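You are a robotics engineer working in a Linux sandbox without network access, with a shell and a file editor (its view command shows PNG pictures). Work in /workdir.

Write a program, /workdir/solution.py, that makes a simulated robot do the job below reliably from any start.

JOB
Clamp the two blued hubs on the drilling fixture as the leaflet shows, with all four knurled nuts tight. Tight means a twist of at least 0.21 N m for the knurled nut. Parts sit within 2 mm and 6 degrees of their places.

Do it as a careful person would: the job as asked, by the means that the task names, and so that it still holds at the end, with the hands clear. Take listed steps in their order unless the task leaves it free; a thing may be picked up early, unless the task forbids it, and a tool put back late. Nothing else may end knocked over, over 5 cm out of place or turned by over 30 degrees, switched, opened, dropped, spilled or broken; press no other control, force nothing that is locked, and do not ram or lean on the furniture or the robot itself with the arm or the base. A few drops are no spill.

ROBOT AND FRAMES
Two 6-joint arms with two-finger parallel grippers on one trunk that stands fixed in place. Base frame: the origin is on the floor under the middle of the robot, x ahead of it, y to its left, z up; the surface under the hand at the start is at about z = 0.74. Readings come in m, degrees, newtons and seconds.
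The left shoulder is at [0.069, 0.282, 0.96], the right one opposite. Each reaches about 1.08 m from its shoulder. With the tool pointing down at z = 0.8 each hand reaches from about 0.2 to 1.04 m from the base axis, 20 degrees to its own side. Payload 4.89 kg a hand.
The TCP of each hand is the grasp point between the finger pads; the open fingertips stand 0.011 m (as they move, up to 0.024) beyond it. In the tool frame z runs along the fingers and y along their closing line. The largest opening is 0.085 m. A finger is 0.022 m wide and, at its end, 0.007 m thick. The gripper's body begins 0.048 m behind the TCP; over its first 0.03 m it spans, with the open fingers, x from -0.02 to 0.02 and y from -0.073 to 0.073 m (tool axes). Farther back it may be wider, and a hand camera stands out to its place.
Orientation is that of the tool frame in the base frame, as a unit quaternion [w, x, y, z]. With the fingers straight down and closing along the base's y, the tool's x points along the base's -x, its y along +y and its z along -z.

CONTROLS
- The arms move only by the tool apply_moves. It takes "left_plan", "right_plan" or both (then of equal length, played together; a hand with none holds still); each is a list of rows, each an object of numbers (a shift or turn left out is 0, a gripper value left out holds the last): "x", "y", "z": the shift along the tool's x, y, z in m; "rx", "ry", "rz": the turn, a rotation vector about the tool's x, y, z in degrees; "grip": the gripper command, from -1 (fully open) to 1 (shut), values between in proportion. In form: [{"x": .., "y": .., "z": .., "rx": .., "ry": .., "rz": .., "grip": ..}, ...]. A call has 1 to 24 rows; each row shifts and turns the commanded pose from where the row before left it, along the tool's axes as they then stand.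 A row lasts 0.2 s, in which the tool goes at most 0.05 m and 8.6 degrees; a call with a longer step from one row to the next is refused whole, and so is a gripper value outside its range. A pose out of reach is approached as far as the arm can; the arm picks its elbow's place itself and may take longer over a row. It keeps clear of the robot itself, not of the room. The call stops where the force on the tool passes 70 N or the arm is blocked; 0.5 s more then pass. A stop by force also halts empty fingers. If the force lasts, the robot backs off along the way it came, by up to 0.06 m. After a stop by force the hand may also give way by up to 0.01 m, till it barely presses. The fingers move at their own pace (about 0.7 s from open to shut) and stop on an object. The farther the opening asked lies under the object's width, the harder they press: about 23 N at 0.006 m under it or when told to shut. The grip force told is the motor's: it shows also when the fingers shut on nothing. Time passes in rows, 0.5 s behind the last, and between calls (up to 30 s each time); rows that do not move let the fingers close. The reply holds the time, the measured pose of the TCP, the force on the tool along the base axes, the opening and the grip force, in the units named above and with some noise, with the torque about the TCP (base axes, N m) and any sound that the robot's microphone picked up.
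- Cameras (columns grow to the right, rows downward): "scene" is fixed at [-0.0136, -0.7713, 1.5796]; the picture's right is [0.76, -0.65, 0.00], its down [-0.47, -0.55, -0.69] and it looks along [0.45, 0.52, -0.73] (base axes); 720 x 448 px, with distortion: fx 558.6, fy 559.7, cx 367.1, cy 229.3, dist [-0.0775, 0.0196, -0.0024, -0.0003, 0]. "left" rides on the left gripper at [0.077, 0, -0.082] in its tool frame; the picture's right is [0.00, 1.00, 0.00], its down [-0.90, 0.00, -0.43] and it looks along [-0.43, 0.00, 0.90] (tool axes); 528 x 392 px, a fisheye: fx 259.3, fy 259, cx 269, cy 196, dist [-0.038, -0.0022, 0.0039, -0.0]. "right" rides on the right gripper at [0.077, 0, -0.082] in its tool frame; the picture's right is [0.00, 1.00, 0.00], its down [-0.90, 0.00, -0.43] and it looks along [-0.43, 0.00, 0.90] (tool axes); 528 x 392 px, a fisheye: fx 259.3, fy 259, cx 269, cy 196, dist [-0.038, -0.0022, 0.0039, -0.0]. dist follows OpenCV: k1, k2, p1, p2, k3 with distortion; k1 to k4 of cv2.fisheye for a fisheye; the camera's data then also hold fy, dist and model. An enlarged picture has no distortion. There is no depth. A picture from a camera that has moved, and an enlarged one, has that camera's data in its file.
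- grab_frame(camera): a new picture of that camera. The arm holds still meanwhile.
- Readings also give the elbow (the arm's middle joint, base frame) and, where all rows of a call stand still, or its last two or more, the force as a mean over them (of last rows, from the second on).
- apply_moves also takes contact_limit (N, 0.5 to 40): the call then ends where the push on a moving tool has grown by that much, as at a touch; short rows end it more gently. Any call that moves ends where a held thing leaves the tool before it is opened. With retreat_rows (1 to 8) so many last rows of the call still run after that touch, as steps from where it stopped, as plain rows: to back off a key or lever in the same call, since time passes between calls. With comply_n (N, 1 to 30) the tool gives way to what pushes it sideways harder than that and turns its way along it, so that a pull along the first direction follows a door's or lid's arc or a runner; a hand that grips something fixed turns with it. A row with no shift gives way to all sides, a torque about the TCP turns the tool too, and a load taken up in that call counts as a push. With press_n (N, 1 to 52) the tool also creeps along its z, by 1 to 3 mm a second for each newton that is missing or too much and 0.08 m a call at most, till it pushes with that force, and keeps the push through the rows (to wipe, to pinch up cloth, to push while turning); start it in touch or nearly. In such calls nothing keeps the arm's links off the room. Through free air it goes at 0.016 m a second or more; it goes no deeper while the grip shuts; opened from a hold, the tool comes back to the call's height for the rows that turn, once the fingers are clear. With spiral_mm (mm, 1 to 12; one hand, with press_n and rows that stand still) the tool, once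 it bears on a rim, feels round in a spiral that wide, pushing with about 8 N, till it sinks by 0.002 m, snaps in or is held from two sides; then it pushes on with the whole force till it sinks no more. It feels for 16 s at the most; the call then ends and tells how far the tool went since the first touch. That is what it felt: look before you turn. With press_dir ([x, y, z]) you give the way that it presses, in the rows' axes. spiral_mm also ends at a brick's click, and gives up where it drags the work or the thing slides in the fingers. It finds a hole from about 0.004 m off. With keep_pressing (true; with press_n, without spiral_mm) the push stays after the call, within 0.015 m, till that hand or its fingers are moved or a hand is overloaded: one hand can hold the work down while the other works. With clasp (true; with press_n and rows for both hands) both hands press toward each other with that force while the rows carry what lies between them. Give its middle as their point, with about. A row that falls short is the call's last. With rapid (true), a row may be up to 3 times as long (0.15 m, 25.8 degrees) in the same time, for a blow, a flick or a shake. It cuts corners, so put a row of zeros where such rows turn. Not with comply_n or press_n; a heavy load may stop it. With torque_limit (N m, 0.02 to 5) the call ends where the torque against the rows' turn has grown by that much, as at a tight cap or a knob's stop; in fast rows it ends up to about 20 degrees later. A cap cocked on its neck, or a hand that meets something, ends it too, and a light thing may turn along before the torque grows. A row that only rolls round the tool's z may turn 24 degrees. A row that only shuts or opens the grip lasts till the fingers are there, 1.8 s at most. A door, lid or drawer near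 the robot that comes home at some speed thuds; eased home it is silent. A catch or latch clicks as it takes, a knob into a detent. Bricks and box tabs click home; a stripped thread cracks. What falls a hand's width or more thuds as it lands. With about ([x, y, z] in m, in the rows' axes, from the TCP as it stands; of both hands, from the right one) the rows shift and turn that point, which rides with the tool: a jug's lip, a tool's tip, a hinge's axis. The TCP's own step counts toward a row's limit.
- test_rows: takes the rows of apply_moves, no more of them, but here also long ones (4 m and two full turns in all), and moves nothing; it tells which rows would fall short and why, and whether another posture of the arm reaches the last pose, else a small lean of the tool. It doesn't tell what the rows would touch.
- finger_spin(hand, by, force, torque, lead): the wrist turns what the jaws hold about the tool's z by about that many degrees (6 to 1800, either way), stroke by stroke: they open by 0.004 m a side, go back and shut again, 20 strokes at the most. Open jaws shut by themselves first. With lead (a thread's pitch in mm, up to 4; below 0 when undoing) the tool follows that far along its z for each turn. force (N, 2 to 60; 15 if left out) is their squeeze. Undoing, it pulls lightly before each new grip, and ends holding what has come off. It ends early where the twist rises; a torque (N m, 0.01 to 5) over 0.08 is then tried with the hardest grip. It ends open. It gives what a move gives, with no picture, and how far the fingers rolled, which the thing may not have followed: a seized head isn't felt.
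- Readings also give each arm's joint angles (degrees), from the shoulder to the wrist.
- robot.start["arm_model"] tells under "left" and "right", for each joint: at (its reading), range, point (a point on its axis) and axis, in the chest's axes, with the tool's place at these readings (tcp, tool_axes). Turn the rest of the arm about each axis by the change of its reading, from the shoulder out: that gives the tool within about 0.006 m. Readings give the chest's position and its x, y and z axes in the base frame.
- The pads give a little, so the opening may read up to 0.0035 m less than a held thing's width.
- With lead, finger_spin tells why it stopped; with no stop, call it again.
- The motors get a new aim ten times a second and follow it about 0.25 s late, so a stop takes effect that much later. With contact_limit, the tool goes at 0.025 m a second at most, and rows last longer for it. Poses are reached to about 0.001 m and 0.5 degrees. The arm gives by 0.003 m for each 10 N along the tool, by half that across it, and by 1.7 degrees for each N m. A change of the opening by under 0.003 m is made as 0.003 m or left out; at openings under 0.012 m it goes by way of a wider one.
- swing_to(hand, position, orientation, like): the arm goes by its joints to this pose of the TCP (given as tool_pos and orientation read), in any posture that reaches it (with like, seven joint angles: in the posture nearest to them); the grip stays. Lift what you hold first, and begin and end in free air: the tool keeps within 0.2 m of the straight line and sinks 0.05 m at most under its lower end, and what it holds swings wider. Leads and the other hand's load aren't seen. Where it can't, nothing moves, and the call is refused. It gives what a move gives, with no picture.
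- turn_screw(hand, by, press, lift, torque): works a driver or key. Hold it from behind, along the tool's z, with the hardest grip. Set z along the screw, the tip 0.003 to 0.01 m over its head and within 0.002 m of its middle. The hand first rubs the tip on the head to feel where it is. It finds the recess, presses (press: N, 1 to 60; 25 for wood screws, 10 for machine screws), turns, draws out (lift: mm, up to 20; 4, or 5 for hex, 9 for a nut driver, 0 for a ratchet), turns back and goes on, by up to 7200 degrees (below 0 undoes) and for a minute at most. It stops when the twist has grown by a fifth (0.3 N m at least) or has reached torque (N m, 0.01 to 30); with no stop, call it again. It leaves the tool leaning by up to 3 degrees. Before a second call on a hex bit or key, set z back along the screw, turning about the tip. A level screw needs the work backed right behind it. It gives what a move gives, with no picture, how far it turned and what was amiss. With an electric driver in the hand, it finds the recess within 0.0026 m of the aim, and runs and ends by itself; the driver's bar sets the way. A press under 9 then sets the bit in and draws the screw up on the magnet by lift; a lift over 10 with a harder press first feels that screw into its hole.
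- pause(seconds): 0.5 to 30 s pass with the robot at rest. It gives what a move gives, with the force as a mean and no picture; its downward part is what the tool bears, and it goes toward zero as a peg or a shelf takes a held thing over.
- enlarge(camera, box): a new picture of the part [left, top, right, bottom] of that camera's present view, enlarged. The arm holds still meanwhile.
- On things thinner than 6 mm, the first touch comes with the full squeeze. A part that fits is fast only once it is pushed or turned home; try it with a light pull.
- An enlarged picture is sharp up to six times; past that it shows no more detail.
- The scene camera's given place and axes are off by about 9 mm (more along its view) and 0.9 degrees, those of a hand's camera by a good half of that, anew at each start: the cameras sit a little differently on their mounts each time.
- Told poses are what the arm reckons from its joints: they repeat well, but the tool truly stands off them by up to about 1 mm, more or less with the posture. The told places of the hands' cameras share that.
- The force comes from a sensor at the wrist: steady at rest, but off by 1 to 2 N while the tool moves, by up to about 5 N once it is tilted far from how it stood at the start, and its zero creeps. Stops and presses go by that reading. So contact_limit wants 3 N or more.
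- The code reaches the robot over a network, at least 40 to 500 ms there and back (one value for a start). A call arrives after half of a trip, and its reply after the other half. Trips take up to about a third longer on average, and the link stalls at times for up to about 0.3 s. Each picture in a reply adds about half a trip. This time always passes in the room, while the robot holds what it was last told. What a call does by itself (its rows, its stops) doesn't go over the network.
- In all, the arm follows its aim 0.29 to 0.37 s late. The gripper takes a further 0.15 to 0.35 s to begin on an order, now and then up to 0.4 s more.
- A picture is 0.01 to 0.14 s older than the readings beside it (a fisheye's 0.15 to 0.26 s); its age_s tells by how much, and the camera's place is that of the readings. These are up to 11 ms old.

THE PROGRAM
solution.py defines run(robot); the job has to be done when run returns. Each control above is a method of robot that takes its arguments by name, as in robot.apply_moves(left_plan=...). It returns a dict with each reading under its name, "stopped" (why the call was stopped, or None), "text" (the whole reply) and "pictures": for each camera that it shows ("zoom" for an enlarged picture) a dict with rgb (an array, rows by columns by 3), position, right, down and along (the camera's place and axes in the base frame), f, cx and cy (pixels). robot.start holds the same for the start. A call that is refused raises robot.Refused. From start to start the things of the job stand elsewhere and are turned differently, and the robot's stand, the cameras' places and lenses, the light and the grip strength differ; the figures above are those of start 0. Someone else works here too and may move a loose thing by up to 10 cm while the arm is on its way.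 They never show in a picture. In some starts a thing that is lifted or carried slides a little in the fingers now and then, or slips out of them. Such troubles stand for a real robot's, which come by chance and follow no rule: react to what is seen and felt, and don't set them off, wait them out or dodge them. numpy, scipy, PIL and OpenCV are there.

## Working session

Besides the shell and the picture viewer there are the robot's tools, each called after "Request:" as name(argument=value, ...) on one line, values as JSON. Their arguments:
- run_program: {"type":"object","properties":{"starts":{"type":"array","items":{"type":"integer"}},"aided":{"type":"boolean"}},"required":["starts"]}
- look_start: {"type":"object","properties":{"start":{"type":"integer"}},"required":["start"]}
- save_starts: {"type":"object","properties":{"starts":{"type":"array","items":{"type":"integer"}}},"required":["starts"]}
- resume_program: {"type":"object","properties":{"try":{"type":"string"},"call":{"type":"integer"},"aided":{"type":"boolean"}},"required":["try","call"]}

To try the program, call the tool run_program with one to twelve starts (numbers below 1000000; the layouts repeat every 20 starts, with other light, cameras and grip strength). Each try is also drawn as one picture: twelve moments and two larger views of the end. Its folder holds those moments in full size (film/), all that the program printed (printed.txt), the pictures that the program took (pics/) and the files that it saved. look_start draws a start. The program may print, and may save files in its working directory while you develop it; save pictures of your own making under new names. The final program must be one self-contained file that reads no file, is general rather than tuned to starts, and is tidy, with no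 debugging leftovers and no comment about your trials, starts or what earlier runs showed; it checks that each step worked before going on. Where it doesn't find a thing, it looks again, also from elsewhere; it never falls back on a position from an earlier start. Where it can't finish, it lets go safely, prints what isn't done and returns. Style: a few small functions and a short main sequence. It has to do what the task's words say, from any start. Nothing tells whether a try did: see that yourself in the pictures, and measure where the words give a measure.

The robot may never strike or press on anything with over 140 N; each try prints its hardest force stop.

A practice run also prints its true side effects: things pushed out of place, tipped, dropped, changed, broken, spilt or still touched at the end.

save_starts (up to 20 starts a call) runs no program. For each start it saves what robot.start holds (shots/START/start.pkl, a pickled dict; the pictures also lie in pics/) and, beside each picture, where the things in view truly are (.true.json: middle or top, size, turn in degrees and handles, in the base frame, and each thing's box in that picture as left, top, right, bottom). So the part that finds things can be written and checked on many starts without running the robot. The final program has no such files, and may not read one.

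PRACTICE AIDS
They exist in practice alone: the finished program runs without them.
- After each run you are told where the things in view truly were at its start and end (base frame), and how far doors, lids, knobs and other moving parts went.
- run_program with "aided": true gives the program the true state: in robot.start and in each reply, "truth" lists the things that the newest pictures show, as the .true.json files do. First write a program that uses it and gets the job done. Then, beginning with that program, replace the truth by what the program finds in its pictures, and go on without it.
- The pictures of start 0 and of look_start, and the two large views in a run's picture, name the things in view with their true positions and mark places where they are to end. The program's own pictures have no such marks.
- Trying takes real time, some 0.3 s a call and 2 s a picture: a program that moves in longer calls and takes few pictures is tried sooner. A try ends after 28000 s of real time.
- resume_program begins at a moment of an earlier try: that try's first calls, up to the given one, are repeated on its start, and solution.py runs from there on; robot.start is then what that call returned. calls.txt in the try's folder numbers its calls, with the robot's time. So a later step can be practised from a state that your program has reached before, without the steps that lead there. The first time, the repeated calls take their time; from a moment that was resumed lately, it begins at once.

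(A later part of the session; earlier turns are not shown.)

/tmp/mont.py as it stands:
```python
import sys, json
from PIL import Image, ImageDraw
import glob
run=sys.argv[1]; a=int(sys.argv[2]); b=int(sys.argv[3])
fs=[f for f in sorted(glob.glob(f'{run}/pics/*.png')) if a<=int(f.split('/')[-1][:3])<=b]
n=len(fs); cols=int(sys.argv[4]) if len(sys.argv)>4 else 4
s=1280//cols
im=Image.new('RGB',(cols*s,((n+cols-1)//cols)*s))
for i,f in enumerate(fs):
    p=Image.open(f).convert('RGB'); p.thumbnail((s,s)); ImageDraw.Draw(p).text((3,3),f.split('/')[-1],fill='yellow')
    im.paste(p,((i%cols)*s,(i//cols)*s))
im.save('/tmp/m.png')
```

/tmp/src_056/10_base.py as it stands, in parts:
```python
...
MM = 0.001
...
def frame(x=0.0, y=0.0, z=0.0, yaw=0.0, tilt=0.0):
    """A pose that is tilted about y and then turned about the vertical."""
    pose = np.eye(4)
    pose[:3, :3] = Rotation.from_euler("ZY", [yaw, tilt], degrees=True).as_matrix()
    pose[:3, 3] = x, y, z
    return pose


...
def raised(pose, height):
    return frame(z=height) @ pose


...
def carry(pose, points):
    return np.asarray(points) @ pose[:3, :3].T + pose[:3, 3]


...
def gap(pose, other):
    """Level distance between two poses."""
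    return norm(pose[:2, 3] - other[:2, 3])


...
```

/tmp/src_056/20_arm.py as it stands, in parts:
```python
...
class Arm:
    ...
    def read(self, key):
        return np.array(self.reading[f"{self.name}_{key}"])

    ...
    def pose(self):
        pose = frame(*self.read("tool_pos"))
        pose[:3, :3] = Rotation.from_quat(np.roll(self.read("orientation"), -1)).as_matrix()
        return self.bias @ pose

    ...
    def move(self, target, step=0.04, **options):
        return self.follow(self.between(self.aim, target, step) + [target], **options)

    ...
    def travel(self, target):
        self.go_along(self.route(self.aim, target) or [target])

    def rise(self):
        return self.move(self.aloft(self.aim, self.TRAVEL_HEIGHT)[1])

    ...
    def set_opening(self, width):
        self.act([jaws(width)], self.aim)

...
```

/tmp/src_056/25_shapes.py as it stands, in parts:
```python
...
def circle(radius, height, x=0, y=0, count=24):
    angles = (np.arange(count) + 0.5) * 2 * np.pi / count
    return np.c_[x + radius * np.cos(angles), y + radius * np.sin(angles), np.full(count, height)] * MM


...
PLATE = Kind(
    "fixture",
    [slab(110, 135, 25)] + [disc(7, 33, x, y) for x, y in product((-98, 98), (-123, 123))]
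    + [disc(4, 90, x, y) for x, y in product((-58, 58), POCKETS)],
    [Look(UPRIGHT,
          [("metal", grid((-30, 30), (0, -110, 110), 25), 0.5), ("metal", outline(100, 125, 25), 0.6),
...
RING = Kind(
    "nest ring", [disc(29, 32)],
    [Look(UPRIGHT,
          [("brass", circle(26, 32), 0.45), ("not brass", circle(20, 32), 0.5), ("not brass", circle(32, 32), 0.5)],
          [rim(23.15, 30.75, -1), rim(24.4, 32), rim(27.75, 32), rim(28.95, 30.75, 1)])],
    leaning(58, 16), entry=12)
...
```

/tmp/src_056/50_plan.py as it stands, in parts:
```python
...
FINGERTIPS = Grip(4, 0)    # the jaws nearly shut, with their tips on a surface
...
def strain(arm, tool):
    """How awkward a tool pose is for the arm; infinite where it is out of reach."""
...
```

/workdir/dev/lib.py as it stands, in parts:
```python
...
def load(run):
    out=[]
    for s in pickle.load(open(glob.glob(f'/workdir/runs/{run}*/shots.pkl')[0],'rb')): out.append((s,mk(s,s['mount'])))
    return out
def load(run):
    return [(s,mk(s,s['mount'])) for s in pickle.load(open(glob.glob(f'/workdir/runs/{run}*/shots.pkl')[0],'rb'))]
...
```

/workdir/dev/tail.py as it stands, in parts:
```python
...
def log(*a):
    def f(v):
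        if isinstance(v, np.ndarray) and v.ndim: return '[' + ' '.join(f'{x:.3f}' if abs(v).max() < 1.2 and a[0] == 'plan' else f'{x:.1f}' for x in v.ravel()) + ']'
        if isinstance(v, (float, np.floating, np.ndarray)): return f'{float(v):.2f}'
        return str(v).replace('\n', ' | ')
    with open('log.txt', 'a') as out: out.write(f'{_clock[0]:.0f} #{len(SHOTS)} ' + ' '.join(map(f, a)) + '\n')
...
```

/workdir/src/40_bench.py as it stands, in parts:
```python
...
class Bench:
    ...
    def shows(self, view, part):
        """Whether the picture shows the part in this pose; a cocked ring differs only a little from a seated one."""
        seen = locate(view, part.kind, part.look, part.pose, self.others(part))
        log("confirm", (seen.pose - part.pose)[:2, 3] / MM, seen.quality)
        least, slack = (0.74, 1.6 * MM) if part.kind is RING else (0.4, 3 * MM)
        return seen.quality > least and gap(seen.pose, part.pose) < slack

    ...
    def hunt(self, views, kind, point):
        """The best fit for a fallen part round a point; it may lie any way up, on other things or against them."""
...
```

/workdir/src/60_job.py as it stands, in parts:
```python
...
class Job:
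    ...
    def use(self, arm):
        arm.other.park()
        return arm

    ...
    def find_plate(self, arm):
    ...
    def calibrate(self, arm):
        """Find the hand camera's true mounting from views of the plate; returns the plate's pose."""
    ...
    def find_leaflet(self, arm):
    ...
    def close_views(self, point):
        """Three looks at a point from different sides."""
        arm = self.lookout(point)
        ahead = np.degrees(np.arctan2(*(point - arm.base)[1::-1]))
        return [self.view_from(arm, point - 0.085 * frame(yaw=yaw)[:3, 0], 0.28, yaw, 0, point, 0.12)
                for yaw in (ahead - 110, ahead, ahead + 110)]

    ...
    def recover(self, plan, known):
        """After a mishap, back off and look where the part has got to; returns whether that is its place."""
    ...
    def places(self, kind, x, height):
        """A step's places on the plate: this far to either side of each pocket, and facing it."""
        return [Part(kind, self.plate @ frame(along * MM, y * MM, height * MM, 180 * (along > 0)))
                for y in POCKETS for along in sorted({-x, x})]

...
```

```bash
cd /workdir && sed -n 1200,1581p solution.py
```

```text
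        far = [view_of(middle, yaw, shift * frame(yaw=ahead)[:3, 0], 0.33, 0.19)
               for yaw, shift in ((-100, 0.02), (0, -0.09), (100, 0.02))]
        rough = [pose[:3, 3] for view in far for _, pose in scan(view, look, most=1) if gap(pose, self.plate) < 0.06]
        plate = frame(*np.mean(rough or [self.plate[:3, 3]], 0), heading(self.plate))
        plate = fit_to(far, plate, (40, 30, 15, 8, 4, 2))
        near = [view_of(carry(plate, [x * MM, y * MM, 25 * MM]), yaw, -0.077 * frame(yaw=ahead + yaw)[:3, 0], 0.21, 0.1)
                for x, y, yaw in ((40, 65, 135), (-40, 65, 45), (-40, -65, -45), (40, -65, -135))]
        plate = fit_to(far + near, plate, (4, 2, 1, 0.5))
        if min(view.agreement(look.edges, plate) for view in far + near) < 0.45:
            raise Trouble(f"the {arm.name} camera could not be calibrated")
        return plate

    def find_leaflet(self, arm):
        target = carry(self.plate, [0.24, 0, 0])
        for x, y, lean in ((-0.05, 0, -10), (-0.1, -0.12, -15), (0.05, 0, 25), (0, 0.12, 0)):
            view = self.view_from(arm, carry(self.plate, [x, y, 0]), 0.46, 0, lean, target, 0.36)
            if self.bench.find_furniture(LEAFLET, [view]):
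                for each in self.arms:
                    each.fence = self.bench.furniture[LEAFLET].pose
                return

    def survey(self, arm, offsets, height=0.38):
        """Look down on these places, given from the plate's middle and for the arm's side."""
        spots = [carry(self.plate, [x, y * arm.side, 0]) for x, y in offsets]
        views = [self.view_from(arm, spot - (0.02, 0, 0), height, 0, 8, spot, 0.55 * height) for spot in spots]
        self.bench.find_furniture(BLOCK, views)
        for view in views:
            self.bench.update(view)

    def explore(self):
        first, second = self.arms
        offsets = ((-0.1, 0.18), (-0.1, 0.45), (0.16, 0.45), (0.16, 0.2), (0.16, 0.02))
        self.find_plate(first)
        self.find_leaflet(first)
        self.bench.furniture[PLATE].pose = self.calibrate(first)
        self.survey(first, offsets)
        second.bias = self.plate @ inv(self.calibrate(second))
        second.aim = second.pose
        self.survey(second, offsets)

    def lookout(self, point):
        """The arm that is best placed to look at a point, with its fingers out of the way."""
        arm = min(self.arms, key=lambda arm: abs(point[1] - arm.base[1]) - 0.2 * (arm.aim[2, 3] < BENCH + 0.33))
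        self.use(arm).set_opening(0.085)
        return arm

    def close_views(self, point):
        """Three looks at a point from different sides."""
        arm = self.lookout(point)
        ahead = np.degrees(np.arctan2(*(point - arm.base)[1::-1]))
        return [self.view_from(arm, point - 0.085 * frame(yaw=yaw)[:3, 0], 0.28, yaw, 0, point, 0.12)
                for yaw in (ahead - 110, ahead, ahead + 110)]

    def look_around(self, point, kind):
        """Take in the bench round a point; returns the places there where a fallen part of this kind may lie."""
        view = self.view_from(self.lookout(point), point - (0.02, 0, 0), 0.38, 0, 8, point, 0.19)
        self.bench.find_furniture(BLOCK, [view])
        self.bench.update(view)
        return self.bench.suspects(view, kind)

    def track_down(self, kind, hints, spots, failed=()):
        """Look closely at the hinted parts and then at these spots, until it is plain where and how a part lies."""
        self.bench.loose = [part for part in self.bench.loose if part not in hints]
        for spot in [hint.middle for hint in hints] + spots:
            found = self.bench.hunt(self.close_views(spot), kind, spot)
            if found:
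                hints = [replace(found, failed=list(failed))]
                break
        self.bench.loose += hints

    def search(self, kind):
        """Go over the whole bench, more closely than at first, until a part of this kind turns up."""
        for y, x in product((0, -0.24, -0.48, 0.24, 0.48), (-0.16, 0.02, 0.2)):
            suspects = self.look_around(carry(self.plate, [x, y, 0]), kind)
            self.track_down(kind, self.bench.at_hand(kind)[:1], suspects)
            if self.bench.at_hand(kind):
                return
        raise Trouble(f"no {kind.name} was found that the fingers can take")

    # ------------------------------------------------------------ moving one part

    def approach(self, plan):
        """Go down over the part in two steps, checking each time that it still lies there."""
        arm, part, grip = self.use(plan.arm), plan.part, plan.grip
        planned, top = part.pose, max(carry(part.pose, part.look.edges[:, 0])[:, 2])
        tip = carry(plan.start @ grip.tool, [0, 0, fingertip(grip.width)])[2]
        for height in (max(BENCH + 0.105, top + 0.03), top + 0.012):
            hover = raised(plan.start @ grip.tool, height - tip)
            if height > top + 0.02:
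                arm.travel(hover)
                arm.set_opening(grip.width + PLAY)
                self.bench.update(arm.look(part.middle, 0.1))
            else:
                arm.move(hover, 0.02)
                seen = locate(arm.look(part.middle, 0.05), part.kind, part.look, part.pose, self.bench.others(part))
                if seen.quality > 0.4 and gap(seen.pose, part.pose) < 3 * MM:
                    part.pose = seen.pose
                elif len(part.failed) < 2:
                    raise Trouble(f"the {part.kind.name} is not where it was")
            if part not in self.bench.loose or gap(part.pose, planned) > 6 * MM:
                raise Trouble(f"the {part.kind.name} has moved")
            plan.start, planned = part.pose @ inv(planned) @ plan.start, part.pose
            if crowding(self.bench.others(part), grip, raised(plan.start @ grip.tool, 0.3 * MM)) == np.inf:
                raise Trouble(f"there is no room round the {part.kind.name}")

    def take(self, plan):
        """Close the jaws on the part; returns its pose in the tool frame."""
        arm, grip = plan.arm, plan.grip
        tool = plan.start @ grip.tool
        arm.move(tool, 0.005, contact_limit=8)
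        if norm((arm.pose - tool)[:3, 3]) > 2.5 * MM:
            raise Trouble(f"the fingers did not get round the {plan.part.kind.name}")
        if grip.sink:
            arm.move(raised(tool, -grip.sink), MM, contact_limit=4)
        arm.set_opening(grip.width - 9 * MM)
        self.check_grip(arm, plan.part.kind, plan.grip)
        self.bench.loose.remove(plan.part)
        plan.taken = True
        held = inv(arm.pose) @ plan.start
        held[1, 3] = inv(grip.tool)[1, 3]
        return held

    def check_grip(self, arm, kind, grip):
        if not -4.5 * MM < arm.opening - grip.width < 3 * MM:
            raise Trouble(f"the {kind.name} is not in the fingers")

    def inspect(self, plan, held):
        """Measure where the part sits in the fingers now; it counts as slid or tipped only if that fits much better."""
        arm, edges = plan.arm, plan.part.kind.looks[0].edges
        self.check_grip(arm, plan.part.kind, plan.grip)
        pivot = frame(*carry(held, edges[:, 0].mean(0)))
        view = arm.look(carry(arm.pose, pivot[:3, 3]), 0.03 + plan.part.kind.radius / 2)

        def fitted(slid, slack, reaches):
            def where(n, _=None):
                return raised(arm.pose, -slid * MM) @ pivot @ frame(n[0], n[1], n[2], n[4], n[3]) @ inv(pivot) @ held

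            pose = where(fit([view], edges, where, slack, reaches + (2, 1, 0.5, 0.3)))
            return view.agreement(edges, pose), inv(arm.pose) @ pose

        twist = 1 if plan.part.kind is STRAP else 1e-6
        quality, pose = fitted(0, [2 * MM, MM, 1e-7, 1e-6, twist], ())
        for slid, reaches in ((0, ()), (2, ()), (4, ()), (0, (8, 5, 3))):
            other = fitted(slid, [3 * MM, MM, 3 * MM, 5, twist], reaches)
            if other[0] > max(quality + 0.1, 0.48):
                quality, pose = other
        return pose

    def lower(self, plan, held, entry):
        """Feel the part down into its place; returns whether it got there."""
        arm, goal = plan.arm, raised(plan.goal @ inv(held), plan.grip.sink)
        if arm.move(raised(goal, entry + 4 * MM), 0.015, contact_limit=15):
            return not entry
        if entry and plan.part.kind is RING:
            # A held ring tips and jams; let go in the pocket's mouth, it slides home.
            return not arm.move(raised(goal, entry - 1.5 * MM), 2 * MM, contact_limit=8)
        arm.move(raised(goal, -3 * MM), 2 * MM, contact_limit=8)
        self.check_grip(arm, plan.part.kind, plan.grip)
        if entry and (arm.pose - goal)[2, 3] > 2 * MM:
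            arm.follow([arm.aim] * 2, press_n=12, spiral_mm=4, press_dir=[float(c) for c in -arm.aim[2, :3]])
            self.check_grip(arm, plan.part.kind, plan.grip)
        return (arm.pose - goal)[2, 3] < 4 * MM or not entry

    def seat(self, plan, held, entry):
        """Carry the held part to its goal and set it down there."""
        plan.arm.go_along(carrying_way(plan.arm, self.bench, plan, held))
        above = plan.arm.aim
        for _ in range(3):
            held = self.inspect(plan, held) if entry else held
            if self.lower(plan, held, entry):
                return
            plan.arm.move(above, 0.015)
        raise Trouble(f"the {plan.part.kind.name} would not go into its place")

    def transfer(self, plan, entry):
        """Move a part from where it lies to its goal; one that cannot be seated there is put back."""
        arm = plan.arm
        self.approach(plan)
        held = self.take(plan)
        try:
            self.seat(plan, held, entry)
        except Trouble:
            arm.note(self.robot.pause(seconds=1.5))
            if arm.is_holding:
                self.seat(replace(plan, goal=plan.start), held, 0.0)
                self.bench.loose.append(plan.part)
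            raise
        arm.set_opening(plan.grip.width + PLAY)
        arm.rise()
        if not self.bench.shows(arm.look(plan.place.middle, 0.055), plan.place):
            raise Trouble(f"the {plan.part.kind.name} does not sit in its place")

    def drag(self, part):
        """Roll or slide a part under the fingertips, out of a spot where the fingers cannot get round it."""
        stroke = choose_drag(self.arms, self.bench, part)
        if stroke:
            arm, start, end = stroke
            with suppress(Trouble):
                self.use(arm).travel(raised(start, 0.08))
                arm.set_opening(FINGERTIPS.width)
                if arm.move(raised(start, -3 * MM), 5 * MM, contact_limit=4):
                    arm.follow([arm.aim] * 4 + arm.between(arm.aim, at_height(end, arm.aim[2, 3]), 3 * MM), press_n=5)
                    arm.move(raised(arm.aim, 0.03), 5 * MM)
            arm.rise()

    def recover(self, plan, known):
        """After a mishap, back off and look where the part has got to; returns whether that is its place."""
        arm, part, bench = plan.arm, plan.part, self.bench
        part.failed.append(plan.grip)
        arm.let_go(plan.grip.width + PLAY)
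        arm.rise()
        point = at_height(arm.pose, BENCH)[:3, 3]
        if plan.taken and gap(arm.pose, plan.goal) < 0.1:
            if sum(bench.shows(view, plan.place) for view in self.close_views(plan.place.middle)) > 1:
                return True
        suspects = self.look_around(point, part.kind)
        hints = [other for other in bench.lying(part.kind) if other is part or other not in known]
        if plan.taken or not hints or len(part.failed) > 1:
            spots = [point, *suspects, at_height(plan.start, BENCH)[:3, 3], *(point + circle(140, 0, count=5))]
            self.track_down(part.kind, hints, spots, part.failed)
        return False

    # ------------------------------------------------------------ the nuts

    @contextmanager
    def straddle(self, nut):
        """Put the open jaws of the handier arm round a nut, with the wrist wound back, and take them off after."""
        tool = at_height(nut.pose, NUT_HOME) @ NUT.grips[0].tool
        tools = {arm: tool @ frame(yaw=WOUND_BACK - arm.posture(tool)[1]) for arm in self.arms}
        arm = min(tools, key=lambda arm: strain(arm, tools[arm]) + arm.posture(tool)[0] - (gap(arm.aim, tool) < 0.2))
        self.use(arm).travel(at_height(tools[arm], arm.TRAVEL_HEIGHT))
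        arm.act([NUT_FREE], arm.aim)
        try:
            if arm.move(tools[arm], 0.015):
                raise Trouble("the fingers met something at a nut")
            yield arm
        finally:
            arm.act([NUT_FREE])
            arm.rise()

    def run_down(self, nut):
        """Spin a nut down its stud by long strokes of the wrist, until it bites."""
        with self.straddle(nut) as arm:
            for _ in range(9):
                bites = arm.roll(-2 * WOUND_BACK, [NUT_SHUT, {"z": 1.5 * MM}], torque_limit=0.2)
                self.check_grip(arm, NUT, NUT.grips[0])
                if bites:
                    break
                arm.roll(2 * WOUND_BACK, [NUT_FREE, {"z": -1.5 * MM}])
        nut.pose = at_height(nut.pose, NUT_HOME)

    def pull_tight(self, nut):
        """Keep a nut under twist while it beds in; returns the twists that the wrist felt, if the nut is home."""
        with self.straddle(nut) as arm:
            zero = np.mean([arm.twist_after(0) for _ in range(4)])
            arm.act([NUT_SHUT] + [{"rz": 8}] * 15, torque_limit=0.4)
            twists = [arm.twist_after(0) - zero]
            for _ in range(45):
                twists.append(arm.twist_after(2 * ramp(twists[-1], 0.32, 0.22)) - zero)
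        home = Part(NUT, at_height(nut.pose, NUT_HOME))
        return twists if self.bench.shows(arm.look(home.middle, 0.055), home) else []

    def tighten(self, nut):
        """Returns the twist that the nut bore in three readings; a weak grip slips on the knurl and takes more goes."""
        twists = [0.0] * 3
        for _ in range(5):
            with suppress(Trouble):
                twists = sorted(twists + self.pull_tight(nut))
                if twists[-3] >= TIGHT + 0.03:
                    break
                self.run_down(nut)
        return twists[-3]

    # ------------------------------------------------------------ one step of the leaflet

    def next_plan(self, kind, places):
        """The next move for a part of this kind; one that lies on the fixture goes first."""
        for failures in range(6):
            if not self.bench.at_hand(kind):
                self.search(kind)
            parts = self.bench.at_hand(kind)
            parts = [part for part in parts if self.bench.furniture[PLATE].distance(part.middle) < 0.02][:1] or parts
            plan = choose(self.arms, self.bench, parts, places) or choose_detour(self.arms, self.bench, parts, places)
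            if plan:
                return plan
            if failures:
                self.loosen(parts[0])
            self.track_down(kind, parts[:1], [], parts[0].failed)
            self.look_around(parts[0].middle, kind)
        raise Trouble(f"there is no way to take a {kind.name}")

    def attempt(self, plan, final):
        """Carry out a plan, to the part's final place or to a spot on the bench; returns whether it got there."""
        kind = plan.part.kind
        known = self.bench.lying(kind)
        try:
            self.transfer(plan, kind.entry * MM * final)
            if final and kind is NUT:
                self.run_down(plan.place)
        except (Trouble, self.robot.Refused):
            if not self.recover(plan, known):
                return False
        (self.bench.seated if final else self.bench.loose).append(plan.place)
        return True

    def set_aside(self, part, things):
        """Lay a part on a free spot, where it is easy to take among these things; returns whether a way was found."""
        stops = [Part(part.kind, frame(*spot)) for spot in self.bench.free_spots()]
        plan = choose(self.arms, self.bench, [part], [stop for stop in stops if effort(self.arms, things, stop) < 3])
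        if plan:
            self.attempt(plan, final=False)
        return bool(plan)

    def loosen(self, part):
        """Make room round a hemmed-in part: take a neighbour on the mat away, or else draw the part itself out."""
        neighbours = [other for other in self.bench.loose
                      if other is not part and other.distance(part.middle) < 0.035 and other.pose[2, 3] < BENCH + 0.02]
        if not any(self.set_aside(other, self.bench.others(other)) for other in neighbours):
            self.drag(part)

    def fetch_early(self):
        """Parts that the growing fixture would shut in are first laid where they stay easy to take."""
        fixed, built = list(self.bench.furniture.values()), []
        for kind, x, height in STEPS:
            built += self.places(kind, x, height)
            for _ in range(5):
                parts = [part for part in self.bench.at_hand(kind)
                         if effort(self.arms, fixed + built, part) > max(effort(self.arms, fixed, part), 5) + 6]
                if not any(self.set_aside(part, fixed + built) for part in parts):
                    break

    def install(self, kind, places):
        for _ in range(len(places) + 14):
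            plan = self.next_plan(kind, places)
            final = plan.place in places
            if self.attempt(plan, final) and final:
                places.remove(plan.place)
            if not places:
                return self.bench.finish(kind)
        raise Trouble(f"{len(places)} of the {kind.name}s could not be put in place")

    def places(self, kind, x, height):
        """A step's places on the plate: this far to either side of each pocket, and facing it."""
        return [Part(kind, self.plate @ frame(along * MM, y * MM, height * MM, 180 * (along > 0)))
                for y in POCKETS for along in sorted({-x, x})]

    def report(self):
        counts = {f"{kind.name}(s) to put in place": (4 if x else 2) - len(self.bench.placed(kind))
                  for kind, x, _ in STEPS}
        counts["nut(s) to tighten"] = 4 - sum(twist >= TIGHT for twist in self.twists)
        undone = ", ".join(f"{count} {words}" for words, count in counts.items() if count)
        print(f"Not done: {undone}." if undone else "Both hubs are clamped.")
        print("Twist on the nuts in N m:", ", ".join(f"{twist:.3f}" for twist in self.twists) or "none")

    def withdraw(self):
        for arm in self.arms:
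            with suppress(Trouble, self.robot.Refused):
                arm.let_go(max(arm.opening, min(arm.opening + PLAY * arm.is_holding, 0.085)))
                arm.park()


NUT_HOME = BENCH + 73.2 * MM    # where a nut bites
TIGHT = 0.21                    # N m
WOUND_BACK = -160               # the wrist's roll at the beginning of a stroke
NUT_SHUT, NUT_FREE = jaws(21 * MM), jaws(30 * MM + PLAY)
# The leaflet's steps: the part, its distance from a pocket's middle and its height over the bench, in millimetres.
STEPS = ((RING, 0, 13), (HUB, 0, 19), (POST, 87, 14), (STRAP, 58, 56), (WASHER, 58, 68), (NUT, 58, 80.5))


def run(robot):
    job = Job(robot)
    try:
        job.explore()
        job.fetch_early()
        for kind, x, height in STEPS:
            job.install(kind, job.places(kind, x, height))
        for nut in job.bench.placed(NUT):
            job.twists.append(job.tighten(nut))
    except Exception as trouble:    # whatever stops the job, the hands still let go and get clear
        print(f"Stopped: {trouble}.")
    job.withdraw()
    job.report()
```

```bash
cd /workdir && ls dev src; ls runs/056_start181 | head; cat runs/056_start181/printed.txt; wc -l runs/056_start181/calls.txt; sed -n 60,75p runs/056_start181/calls.txt | cut -c1-260; cat runs/058_start181/solution.py | tail -40
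```

```text
dev:
base.py
build.sh
cal.pkl
data.py
final.py
lib.py
mont.py
sum.sh
tail.py
vis.py

src:
10_base.py
20_arm.py
25_shapes.py
30_view.py
40_bench.py
50_plan.py
55_way.py
60_job.py
calls.txt
film
film.png
pics
printed.txt
solution.py
Both hubs are clamped.
Twist on the nuts in N m: 0.370, 0.343, 0.320, 0.410
866 runs/056_start181/calls.txt
60 137.1 s enlarge
61 139.1 s apply_moves
62 139.2 s enlarge
63 141.4 s apply_moves
64 142.8 s apply_moves
65 143.0 s test_rows
66 148.0 s apply_moves
67 148.1 s enlarge
68 149.8 s apply_moves
69 151.4 s apply_moves
70 152.9 s apply_moves
71 154.5 s apply_moves
72 154.6 s enlarge
73 155.6 s apply_moves
74 156.8 s apply_moves
75 158.2 s apply_moves
import numpy as np
from scipy.spatial.transform import Rotation
def run(robot):
    s = robot.start
    h = min(("left", "right"), key=lambda h: s[h + "_tool_pos"][2])
    R = Rotation.from_quat(np.roll(s[h + "_orientation"], -1)).as_matrix()
    up = R[2]
    def go(d, step, **o):
        n = int(abs(d) / step) + 1
        r = robot.apply_moves(**{h + "_plan": [dict(zip("xyz", map(float, up * d / n)))] * n + [{}]}, **o)
        print(d, r[h + "_tool_pos"], r[h + "_force"], r[h + "_grip_width"], r["stopped"], r.get("sound"))
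        return r
    def jaws(w): robot.apply_moves(**{h + "_plan": [{"grip": 1 - 2 * w / 0.085}]})
    print(h, s[h + "_tool_pos"], s[h + "_grip_width"], up.round(2))
    go(0.025, 0.015)
    jaws(0.038)
    go(-0.020, 0.003, contact_limit=25)
    go(0.11, 0.04)
    robot.enlarge(camera=h, box=[190, 100, 350, 260])
```

```bash
cd /workdir && awk '$4=="enlarge"{n++; printf "%s:%s ", $1, n} END{print ""}' runs/056_start181/calls.txt | cut -c1-1200; ls runs/056_start181/pics | head -130 | tr '\n' ' '; cat dev/mont.py; cat dev/sum.sh; cat dev/build.sh; cat dev/final.py
```

```text
3:1 5:2 7:3 9:4 11:5 13:6 15:7 17:8 19:9 21:10 23:11 25:12 27:13 29:14 33:15 35:16 37:17 39:18 41:19 43:20 45:21 48:22 50:23 52:24 54:25 56:26 60:27 62:28 67:29 72:30 77:31 79:32 81:33 84:34 87:35 89:36 91:37 95:38 97:39 102:40 107:41 112:42 114:43 116:44 119:45 122:46 124:47 126:48 130:49 132:50 142:51 144:52 146:53 149:54 152:55 154:56 156:57 160:58 165:59 168:60 170:61 172:62 176:63 178:64 183:65 187:66 191:67 205:68 207:69 209:70 212:71 215:72 217:73 219:74 223:75 225:76 230:77 235:78 239:79 241:80 246:81 251:82 257:83 259:84 264:85 269:86 273:87 275:88 281:89 286:90 290:91 292:92 297:93 302:94 307:95 309:96 315:97 320:98 324:99 326:100 332:101 337:102 344:103 346:104 352:105 357:106 361:107 363:108 368:109 373:110 377:111 379:112 384:113 389:114 393:115 395:116 401:117 406:118 410:119 412:120 417:121 422:122 427:123 429:124 436:125 441:126 445:127 447:128 453:129 458:130 462:131 464:132 471:133 476:134 480:135 482:136 489:137 494:138 498:139 500:140 505:141 510:142 533:143 535:144 540:145 545:146 567:147 569:148 575:149 580:150 602:151 604:152 610:153 615:154 691:155 748:156 805:157 862:158 
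000_left.json 000_left.png 000_right.json 000_right.png 000_scene.json 000_scene.png 004_zoom.json 004_zoom.png 006_zoom.json 006_zoom.png 009_zoom.json 009_zoom.png 011_zoom.json 011_zoom.png 014_zoom.json 014_zoom.png 016_zoom.json 016_zoom.png 019_zoom.json 019_zoom.png 021_zoom.json 021_zoom.png 024_zoom.json 024_zoom.png 026_zoom.json 026_zoom.png 029_zoom.json 029_zoom.png 031_zoom.json 031_zoom.png 034_zoom.json 034_zoom.png 036_zoom.json 036_zoom.png 042_zoom.json 042_zoom.png 045_zoom.json 045_zoom.png 047_zoom.json 047_zoom.png 050_zoom.json 050_zoom.png 052_zoom.json 052_zoom.png 055_zoom.json 055_zoom.png 057_zoom.json 057_zoom.png 061_zoom.json 061_zoom.png 063_zoom.json 063_zoom.png 066_zoom.json 066_zoom.png 068_zoom.json 068_zoom.png 070_zoom.json 070_zoom.png 075_zoom.json 075_zoom.png 077_zoom.json 077_zoom.png 083_zoom.json 083_zoom.png 089_zoom.json 089_zoom.png 095_zoom.json 095_zoom.png 097_zoom.json 097_zoom.png 100_zoom.json 100_zoom.png 103_zoom.json 103_zoom.png 107_zoom.json 107_zoom.png 109_zoom.json 109_zoom.png 111_zoom.json 111_zoom.png 116_zoom.json 116_zoom.png 118_zoom.json 118_zoom.png 123_zoom.json 123_zoom.png 129_zoom.json 129_zoom.png 135_zoom.json 135_zoom.png 137_zoom.json 137_zoom.png 139_zoom.json 139_zoom.png 143_zoom.json 143_zoom.png 146_zoom.json 146_zoom.png 148_zoom.json 148_zoom.png 151_zoom.json 151_zoom.png 155_zoom.json 155_zoom.png 157_zoom.json 157_zoom.png 168_zoom.json 168_zoom.png 171_zoom.json 171_zoom.png 173_zoom.json 173_zoom.png 176_zoom.json 176_zoom.png 180_zoom.json 180_zoom.png 182_zoom.json 182_zoom.png 184_zoom.json 184_zoom.png 188_zoom.json 188_zoom.png 194_zoom.json 194_zoom.png 197_zoom.json 197_zoom.png 200_zoom.json 200_zoom.png 202_zoom.json 202_zoom.png import sys, numpy as np
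from PIL import Image
out=sys.argv[1]; ncol=int(sys.argv[2]); rot=sys.argv[3]=='r'
ims=[Image.open(f).convert('RGB') for f in sys.argv[4:]]
if rot: ims=[i.rotate(180) for i in ims]
w=max(i.width for i in ims); h=max(i.height for i in ims)
nr=(len(ims)+ncol-1)//ncol
M=Image.new('RGB',(w*ncol,h*nr))
for k,i in enumerate(ims): M.paste(i,((k%ncol)*w,(k//ncol)*h))
M.save(out)
#!/bin/bash
# brief log: troubles, spirals, pulls
for d in /workdir/runs/$1*; do echo "== $(basename $d) $(grep -c spiral $d/log.txt) spirals, rundown $(grep rundown $d/log.txt | awk '{printf "%s/%d ",$4,$5}') pulls $(grep pull $d/log.txt | sed -e 's/.*\[//' -e 's/\].*//' | awk '{printf "%d:%d ",NF,$NF}') $(tail -1 $d/log.txt | awk '{printf "t=%s real=%d MB=%d",$1,$4,$8}') $(grep explored $d/log.txt | cut -d' ' -f4-) $(tail -1 $d/printed.txt | cut -c1-90)"; grep -E -B${2:-0} 'TROUBLE|  at |Traceback|False$|no leaflet|hunt' $d/log.txt | grep -v '^--' | sed -e "s/{'stopped': 'stopped in row 2.*'the .* tool went since the first touch'://" -e "s/, 'pictures': {}}//" -e 's/; the commanded pose is now the measured one//' -e 's/the [a-z]* arm did not get to its place//' | cut -c1-${3:-170}; done
#!/bin/bash
cd /workdir; (for f in src/*.py; do cat $f; printf '\n\n'; done; cat dev/tail.py; [ -n "$1" ] && cat $1) > solution.py; python3 -c "exec(open('solution.py').read())"
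import glob,re,ast
s='\n\n'.join(open(f).read().rstrip('\n')+'\n' for f in sorted(glob.glob('/workdir/src/*.py')))
s=re.sub(r'(?m)^ *log\(.*\n','',s)
def sub(a,b):
    global s
    assert a in s,a
    s=s.replace(a,b)
sub('        rough_plate = plate\n','')
sub('        off = (arm.pose - goal)[:2, 3] / MM\n','')
sub('stopped = arm.move(','arm.move(')
sub('for stroke in range','for _ in range')
sub('        except Trouble as trouble:\n            arm.note','        except Trouble:\n            arm.note')
sub("except (Trouble, self.robot.Refused) as trouble:","except (Trouble, self.robot.Refused):")
open('/workdir/solution.py','w').write(s)
t=ast.parse(s)
for f in ast.walk(t):
    if isinstance(f,ast.FunctionDef):
        st={n.id for n in ast.walk(f) if isinstance(n,ast.Name) and isinstance(n.ctx,ast.Store)}|{a.arg for a in f.args.args}|{h.name for h in ast.walk(f) if isinstance(h,ast.ExceptHandler) and h.name}
        ld={n.id for n in ast.walk(f) if isinstance(n,ast.Name) and isinstance(n.ctx,ast.Load)}
        if st-ld-{'_','self'}: print('unused',f.name,st-ld)
names=[n.name for n in ast.walk(t) if isinstance(n,(ast.FunctionDef,ast.ClassDef))]+[n.id for a in t.body if isinstance(a,ast.Assign) for n in ast.walk(a) if isinstance(n,ast.Name) and isinstance(n.ctx,ast.Store)]+[a.asname or a.name for n in t.body if isinstance(n,(ast.Import,ast.ImportFrom)) for a in n.names]
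print('once',[n for n in names if len(re.findall(r'\b'+n+r'\b',s))<2])
L=s.split('\n'); print(len(L),'lines; long:',[(i+1,len(l)) for i,l in enumerate(L) if len(l)>120])
exec(s,{'__name__':'builtins'})
```

```bash
cd /workdir && python3 - <<'E'
import glob, json
from PIL import Image, ImageDraw
fs=sorted(glob.glob('runs/056_start181/pics/*_zoom.png'))
sel=fs[26:76]
W=200
M=Image.new('RGB',(W*10,W*5))
for k,f in enumerate(sel):
    i=Image.open(f).convert('RGB').rotate(180).resize((W,W))
    ImageDraw.Draw(i).text((3,3),f"{k+27}",fill=(255,255,0))
    M.paste(i,((k%10)*W,(k//10)*W))
M.save('/tmp/m181.png')
E
```

```text
(no output)
```

View /tmp/m181.png

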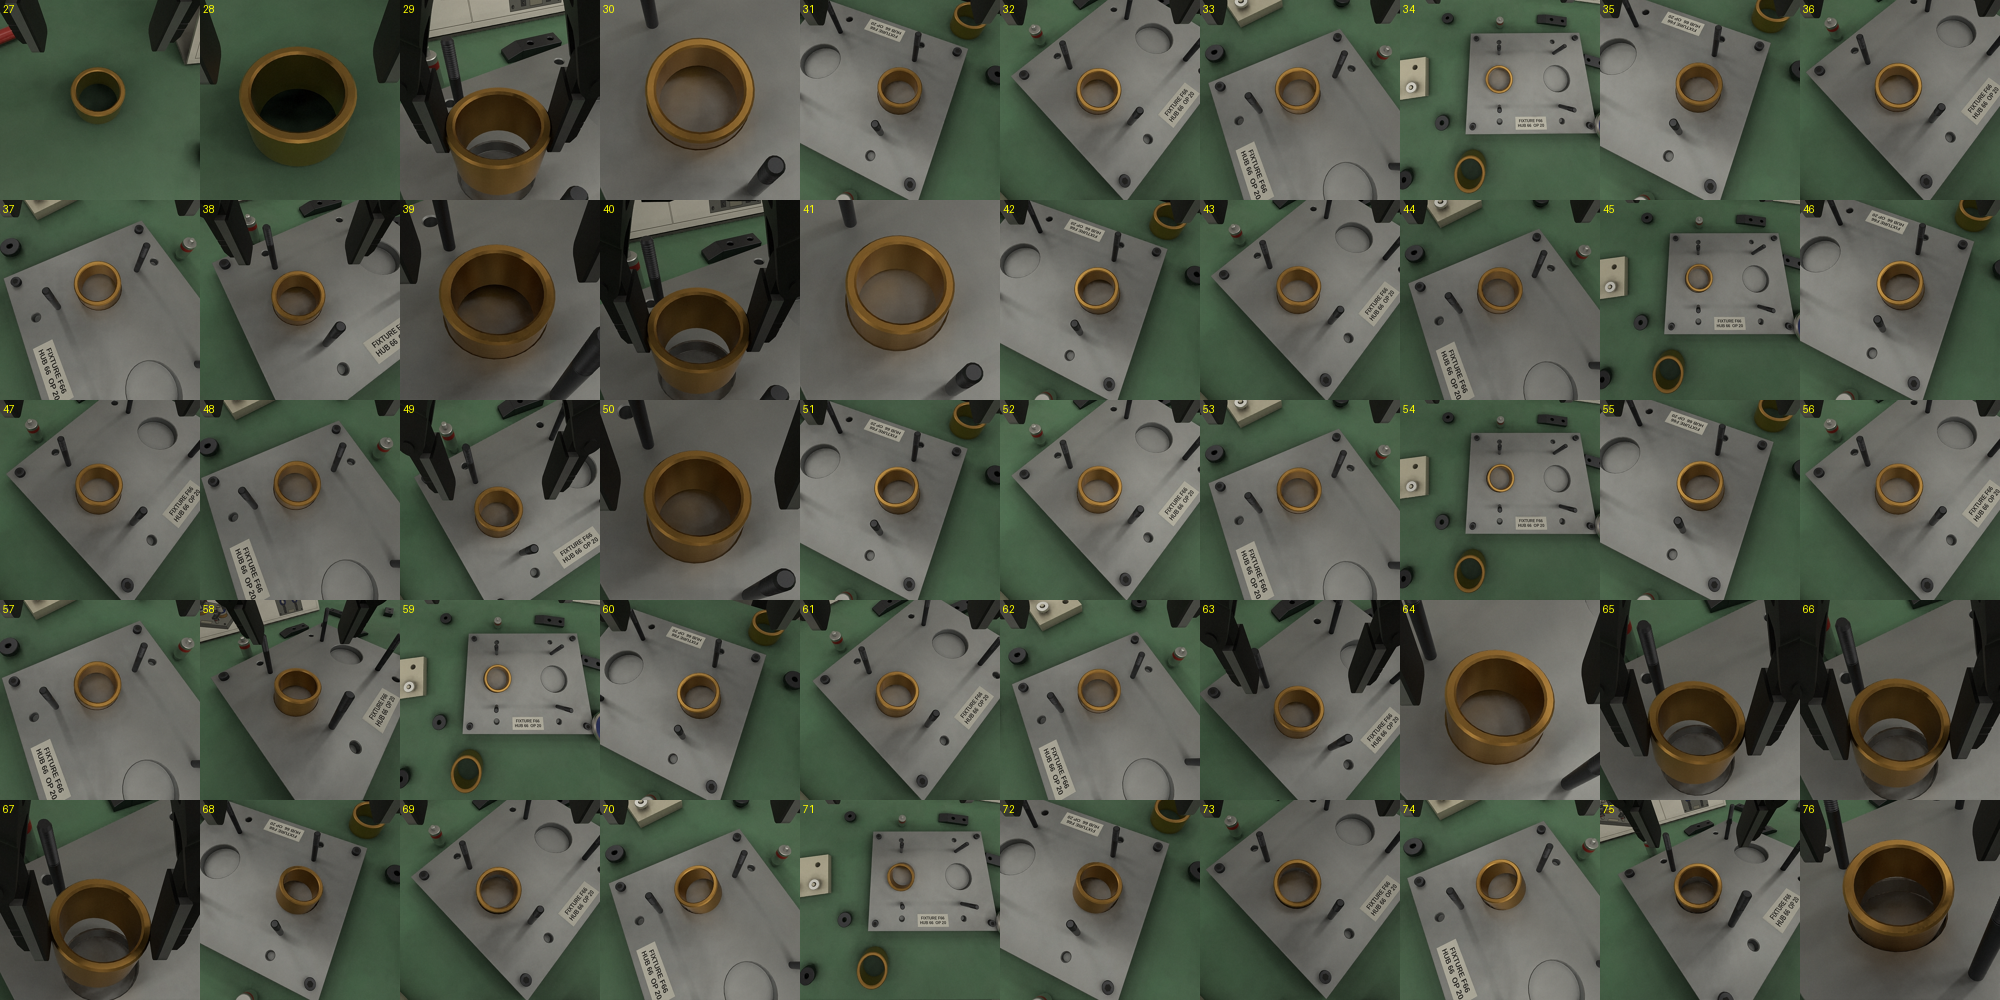

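```bash
cd /workdir && cat dev/tail.py; cat src/10_base.py | tail -22; for d in runs/05[7-9]* runs/06*; do echo "$d: $(head -3 $d/calls.txt | tr '\n' '|') ... $(wc -l < $d/calls.txt)"; cat $d/printed.txt | cut -c1-200; done; diff -r src /tmp/src_056 && echo "src same"
```

```text
import resource, pickle, sys, time, traceback
SHOTS, LOG = [], []
_clock = [0.0]
def log(*a):
    def f(v):
        if isinstance(v, np.ndarray) and v.ndim: return '[' + ' '.join(f'{x:.3f}' if abs(v).max() < 1.2 and a[0] == 'plan' else f'{x:.1f}' for x in v.ravel()) + ']'
        if isinstance(v, (float, np.floating, np.ndarray)): return f'{float(v):.2f}'
        return str(v).replace('\n', ' | ')
    with open('log.txt', 'a') as out: out.write(f'{_clock[0]:.0f} #{len(SHOTS)} ' + ' '.join(map(f, a)) + '\n')
_look = Arm.look
def _logged_look(arm, point, radius):
    v = _look(arm, point, radius); _clock[0] = arm.reading['time_s']
    SHOTS.append(dict(rgb=v.rgb.astype(np.uint8), f=v.focal, cx=v.centre[0], cy=v.centre[1], position=v.told[:3, 3], right=v.told[:3, 0], down=v.told[:3, 1], along=v.told[:3, 2], tool=v.tool, opening=v.opening, mount=arm.mount.copy(), tag=sys._getframe(1).f_code.co_name, hand=arm.name, point=np.array(point)))
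    return v
Arm.look = _logged_look
_run = run
def run(robot):
    t0 = time.time()
    try:
        _run(robot)
    except Exception:
        log(traceback.format_exc()[-900:]); print(traceback.format_exc()[-120:])
    log('real', time.time() - t0, 'cpu', time.process_time(), 'MB', resource.getrusage(0).ru_maxrss / 1000, resource.getrlimit(resource.RLIMIT_AS), resource.getrlimit(resource.RLIMIT_CPU))
    pickle.dump(SHOTS, open('shots.pkl', 'wb'))
_note = Arm.note
def _logged_note(arm, reading, aim=None):
    r = _note(arm, reading, aim)
    if r and 'torque grew' not in r:
        log('STOP', reading['time_s'], arm.name, [sys._getframe(k).f_code.co_name for k in (1, 2, 3, 4)], r, arm.pose[:3, 3] / MM, arm.read('force'))
    return r
Arm.note = _logged_note
    return np.degrees(np.arctan2(-pose[0, 1], pose[1, 1]))


def wrap(angle):
    return (angle + 180) % 360 - 180


def unit(vectors):
    return vectors / np.maximum(norm(vectors, axis=-1, keepdims=True), 1e-12)


def gap(pose, other):
    """Level distance between two poses."""
    return norm(pose[:2, 3] - other[:2, 3])


def fingertip(opening):
    """How far the fingertips stand beyond the TCP; they swing out as the jaws close."""
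    return np.sqrt(0.0575 ** 2 - (opening / 2 - 0.0055) ** 2) - 0.033


FINGERS_DOWN = frame(tilt=180)
runs/057_start181: 1 3.8 s apply_moves|2 6.3 s apply_moves|3 6.4 s enlarge| ... 75
left [0.5436, -0.0855, 0.7991] 0.0684 [ 0. -0. -1.]
0.025 [0.5435, -0.0852, 0.8241] [0.3, 0.6, -0.1] 0.0684 None None
-0.02 [0.5438, -0.0856, 0.8068] [-1.3, 2.1, 6.3] 0.0384 None None
0.11 [0.5434, -0.0857, 0.9146] [0.5, 0.2, -0.2] 0.0384 None None
runs/058_start181: 1 3.8 s apply_moves|2 6.3 s apply_moves|3 6.4 s enlarge| ... 110
left [0.545, -0.0855, 0.7996] 0.0684 [ 0.08 -0.   -1.  ]
0.025 [0.5451, -0.0854, 0.8245] [0.6, 0.0, 0.3] 0.0684 None None
-0.02 [0.5452, -0.0859, 0.8076] [-1.3, 0.6, 6.8] 0.0384 None None
0.11 [0.545, -0.0858, 0.9149] [0.7, 0.1, -0.2] 0.0384 None None
runs/059_start183: 1 2.9 s apply_moves|2 5.1 s apply_moves|3 5.5 s enlarge| ... 75
left [0.4441, -0.0334, 0.7997] 0.0684 [-0.   -0.01 -1.  ]
0.025 [0.4438, -0.0339, 0.8245] [-0.6, -0.3, -1.3] 0.0684 None None
-0.02 [0.4455, -0.0322, 0.817] [-0.6, 2.3, 3.9] 0.0331 stopped in row 8 (left hand): the force on the tool changed by as much as was asked; the commanded pose now lies on the row's line, as far along 
0.11 [0.4441, -0.0341, 0.9251] [-0.8, -0.4, -0.9] 0.038 None None
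runs/060_start159: 1 2.4 s apply_moves|2 4.1 s apply_moves|3 4.5 s enlarge| ... 75
left [0.4959, 0.1155, 0.7994] 0.0683 [-0.   -0.01 -1.  ]
0.025 [0.4957, 0.1156, 0.8244] [0.5, -0.7, -0.4] 0.0683 None None
-0.02 [0.4967, 0.1168, 0.8157] [-1.2, -0.4, 4.6] 0.0383 stopped in row 8 (left hand): the force on the tool changed by as much as was asked; the commanded pose now lies on the row's line, as far along
0.11 [0.4944, 0.115, 0.9252] [0.3, 0.2, -0.2] 0.0383 None None
runs/061_start163: 1 3.0 s apply_moves|2 4.4 s apply_moves|3 4.5 s enlarge| ... 75
left [0.4458, -0.0364, 0.7978] 0.0685 [ 0.    0.01 -1.  ]
0.025 [0.4457, -0.0362, 0.8233] [0.1, 0.1, 0.1] 0.0685 None None
-0.02 [0.4462, -0.0371, 0.8136] [0.2, 0.6, 0.3] 0.0468 stopped in row 8 (left hand): the force on the tool changed by as much as was asked; the commanded pose now lies on the row's line, as far along 
0.11 [0.4457, -0.0367, 0.8293] [0.3, 0.1, 0.0] 0.0375 stopped in row 1 (left hand): the held thing left the tool; the commanded pose is now the measured one None
runs/062_start167: 1 3.3 s apply_moves|2 5.7 s apply_moves|3 5.9 s enlarge| ... 106
left [0.4456, -0.1152, 0.7994] 0.0689 [ 0.   -0.01 -1.  ]
0.025 [0.4454, -0.1153, 0.8245] [-0.1, 0.7, -0.3] 0.0689 None None
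-0.02 [0.4446, -0.1159, 0.8129] [-4.3, 3.7, 19.5] 0.0392 None None
0.11 [0.4443, -0.1154, 0.9138] [-0.1, 0.1, -0.6] 0.0376 None None
runs/063_start161: 1 3.3 s apply_moves|2 5.8 s apply_moves|3 5.9 s enlarge| ... 91
left [0.5461, -0.2151, 0.7985] 0.068 [ 0.  0. -1.]
0.025 [0.5458, -0.215, 0.8237] [0.6, -0.6, 0.5] 0.068 None None
-0.02 [0.5474, -0.2141, 0.8125] [-0.8, 5.0, 17.7] 0.0388 None None
0.11 [0.5459, -0.2148, 0.9139] [0.7, -0.2, 0.1] 0.038 None None
src same
```

```bash
cd /workdir && ls -d runs/05[23]*start1{59,63,67,61}; grep -n "def drag" -A14 src/60_job.py; grep -n "def recover" -A20 src/60_job.py
python3 - <<'E'
import re
s=open('/workdir/src/60_job.py').read()
a=s.index('    def recover(self')
new='''    def level(self, ring):
        """Press on the high side of a ring that is cocked in its pocket."""
        top = max(carry(ring.pose, circle(26, 32, count=72)), key=lambda point: point[2])
        outward = np.degrees(np.arctan2(*(top - ring.middle)[1::-1]))
        tools = [frame(*top, outward + spin) @ FINGERTIPS.tool for spin in (0, 180)]
        arm, tool = min(product(self.arms, tools), key=lambda pair: strain(*pair) + gap(pair[0].aim, pair[1]))
        with suppress(Trouble):
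            self.use(arm).travel(raised(tool, 0.07))
            arm.set_opening(FINGERTIPS.width)
            if not arm.move(raised(tool, 5 * MM), 0.015, contact_limit=15):
                stopped = arm.move(raised(tool, -0.02), 2 * MM, contact_limit=15)
                log('level', top / MM, outward, stopped, (arm.pose - tool)[:3, 3] / MM, arm.read('force'))
        arm.rise()

    def is_home(self, place):
        """Whether close looks show a part in this place; a ring that is cocked there is first pressed level."""
        for presses_left in (3, 2, 1, 0):
            views = self.close_views(place.middle)
            if sum(self.bench.shows(view, place) for view in views) > 1:
                return True
            ring = self.bench.hunt(views, RING, place.middle) if place.kind is RING and presses_left else None
            log('cocked', ring and (ring.quality, (ring.pose - place.pose)[:3, 3].round(4) / MM, np.degrees(np.arccos(ring.pose[2, 2])).round(1)))
            if not ring or gap(ring.pose, place.pose) > 4 * MM:
                return False
            self.level(ring)

'''
s=s[:a]+new+s[a:]
old='''        if plan.taken and gap(arm.pose, plan.goal) < 0.1:
            if sum(bench.shows(view, plan.place) for view in self.close_views(plan.place.middle)) > 1:
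                return True
'''
assert old in s
s=s.replace(old,'''        if plan.taken and gap(arm.pose, plan.goal) < 0.1 and self.is_home(plan.place):
            return True
''')
open('/workdir/src/60_job.py','w').write(s)
E
cat > /tmp/probe_level.py <<'E'

def run(robot):
    s = robot.start
    if 'arm_model' not in s:
        s['arm_model'] = {n: {'point': [[0.069, 0.282 * k, 0.0]]} for n, k in (('left', 1), ('right', -1))}
    if 'left' not in s.get('pictures', {}) or 'right' not in s.get('pictures', {}):
        s['pictures'] = {n: robot.grab_frame(camera=n)['pictures'][n] for n in ('left', 'right')}
    job = Job(robot)
    low = min(job.arms, key=lambda arm: arm.pose[2, 3])
    spot = low.pose.copy()
    low.rise()
    first, second = job.arms
    job.find_plate(first)
    job.find_leaflet(first)
    job.bench.furniture[PLATE].pose = job.calibrate(first)
    second.bias = job.plate @ inv(job.calibrate(second))
    second.aim = second.pose
    place = min(job.places(RING, 0, 13), key=lambda p: gap(p.pose, spot))
    print('home', job.is_home(place))
    print(open('log.txt').read()[-1500:])
E
bash dev/build.sh /tmp/probe_level.py; python3 -c "
import pickle,glob
d=pickle.load(open(glob.glob('/workdir/shots/0/start.pkl')[0],'rb')); print(d['arm_model']['left']['point'][0], d['arm_model']['right']['point'][0], d['chest position'])"
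```

```text
runs/052_start159
runs/052_start161
runs/052_start163
runs/052_start167
261:    def drag(self, part):
262-        """Roll or slide a part under the fingertips, out of a spot where the fingers cannot get round it."""
263-        stroke = choose_drag(self.arms, self.bench, part)
264-        if stroke:
265-            arm, start, end = stroke
266-            log("TROUBLE drag", arm.name, start[:3, 3] / MM, end[:3, 3] / MM)
267-            with suppress(Trouble):
268-                self.use(arm).travel(raised(start, 0.08))
269-                arm.set_opening(FINGERTIPS.width)
270-                if arm.move(raised(start, -3 * MM), 5 * MM, contact_limit=4):
271-                    log("TROUBLE touched", arm.pose[:3, 3] / MM, arm.read("force"))
272-                    arm.follow([arm.aim] * 4 + arm.between(arm.aim, at_height(end, arm.aim[2, 3]), 3 * MM), press_n=5)
273-                    log("TROUBLE dragged", arm.pose[:3, 3] / MM, arm.read("force"))
274-                    arm.move(raised(arm.aim, 0.03), 5 * MM)
275-            arm.rise()
277:    def recover(self, plan, known):
278-        """After a mishap, back off and look where the part has got to; returns whether that is its place."""
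279-        arm, part, bench = plan.arm, plan.part, self.bench
280-        part.failed.append(plan.grip)
281-        arm.let_go(plan.grip.width + PLAY)
282-        arm.rise()
283-        point = at_height(arm.pose, BENCH)[:3, 3]
284-        if plan.taken and gap(arm.pose, plan.goal) < 0.1:
285-            if sum(bench.shows(view, plan.place) for view in self.close_views(plan.place.middle)) > 1:
286-                return True
287-        suspects = self.look_around(point, part.kind)
288-        hints = [other for other in bench.lying(part.kind) if other is part or other not in known]
289-        if plan.taken or not hints or len(part.failed) > 1:
290-            spots = [point, *suspects, at_height(plan.start, BENCH)[:3, 3], *(point + circle(140, 0, count=5))]
291-            self.track_down(part.kind, hints, spots, part.failed)
292-        return False
293-
294-    # ------------------------------------------------------------ the nuts
295-
296-    @contextmanager
297-    def straddle(self, nut):
[0.06, 0.42, 0.0] [0.06, -0.42, 0.0] [0.0001, -0.0002, 0.9601]
```

```bash
cd /workdir && sed -i 's/\[\[0.069, 0.282 \* k, 0.0\]\]/[[0.06, 0.42 * k, 0.0]]/' /tmp/probe_level.py && bash dev/build.sh /tmp/probe_level.py && echo ok
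```

```text
ok
```

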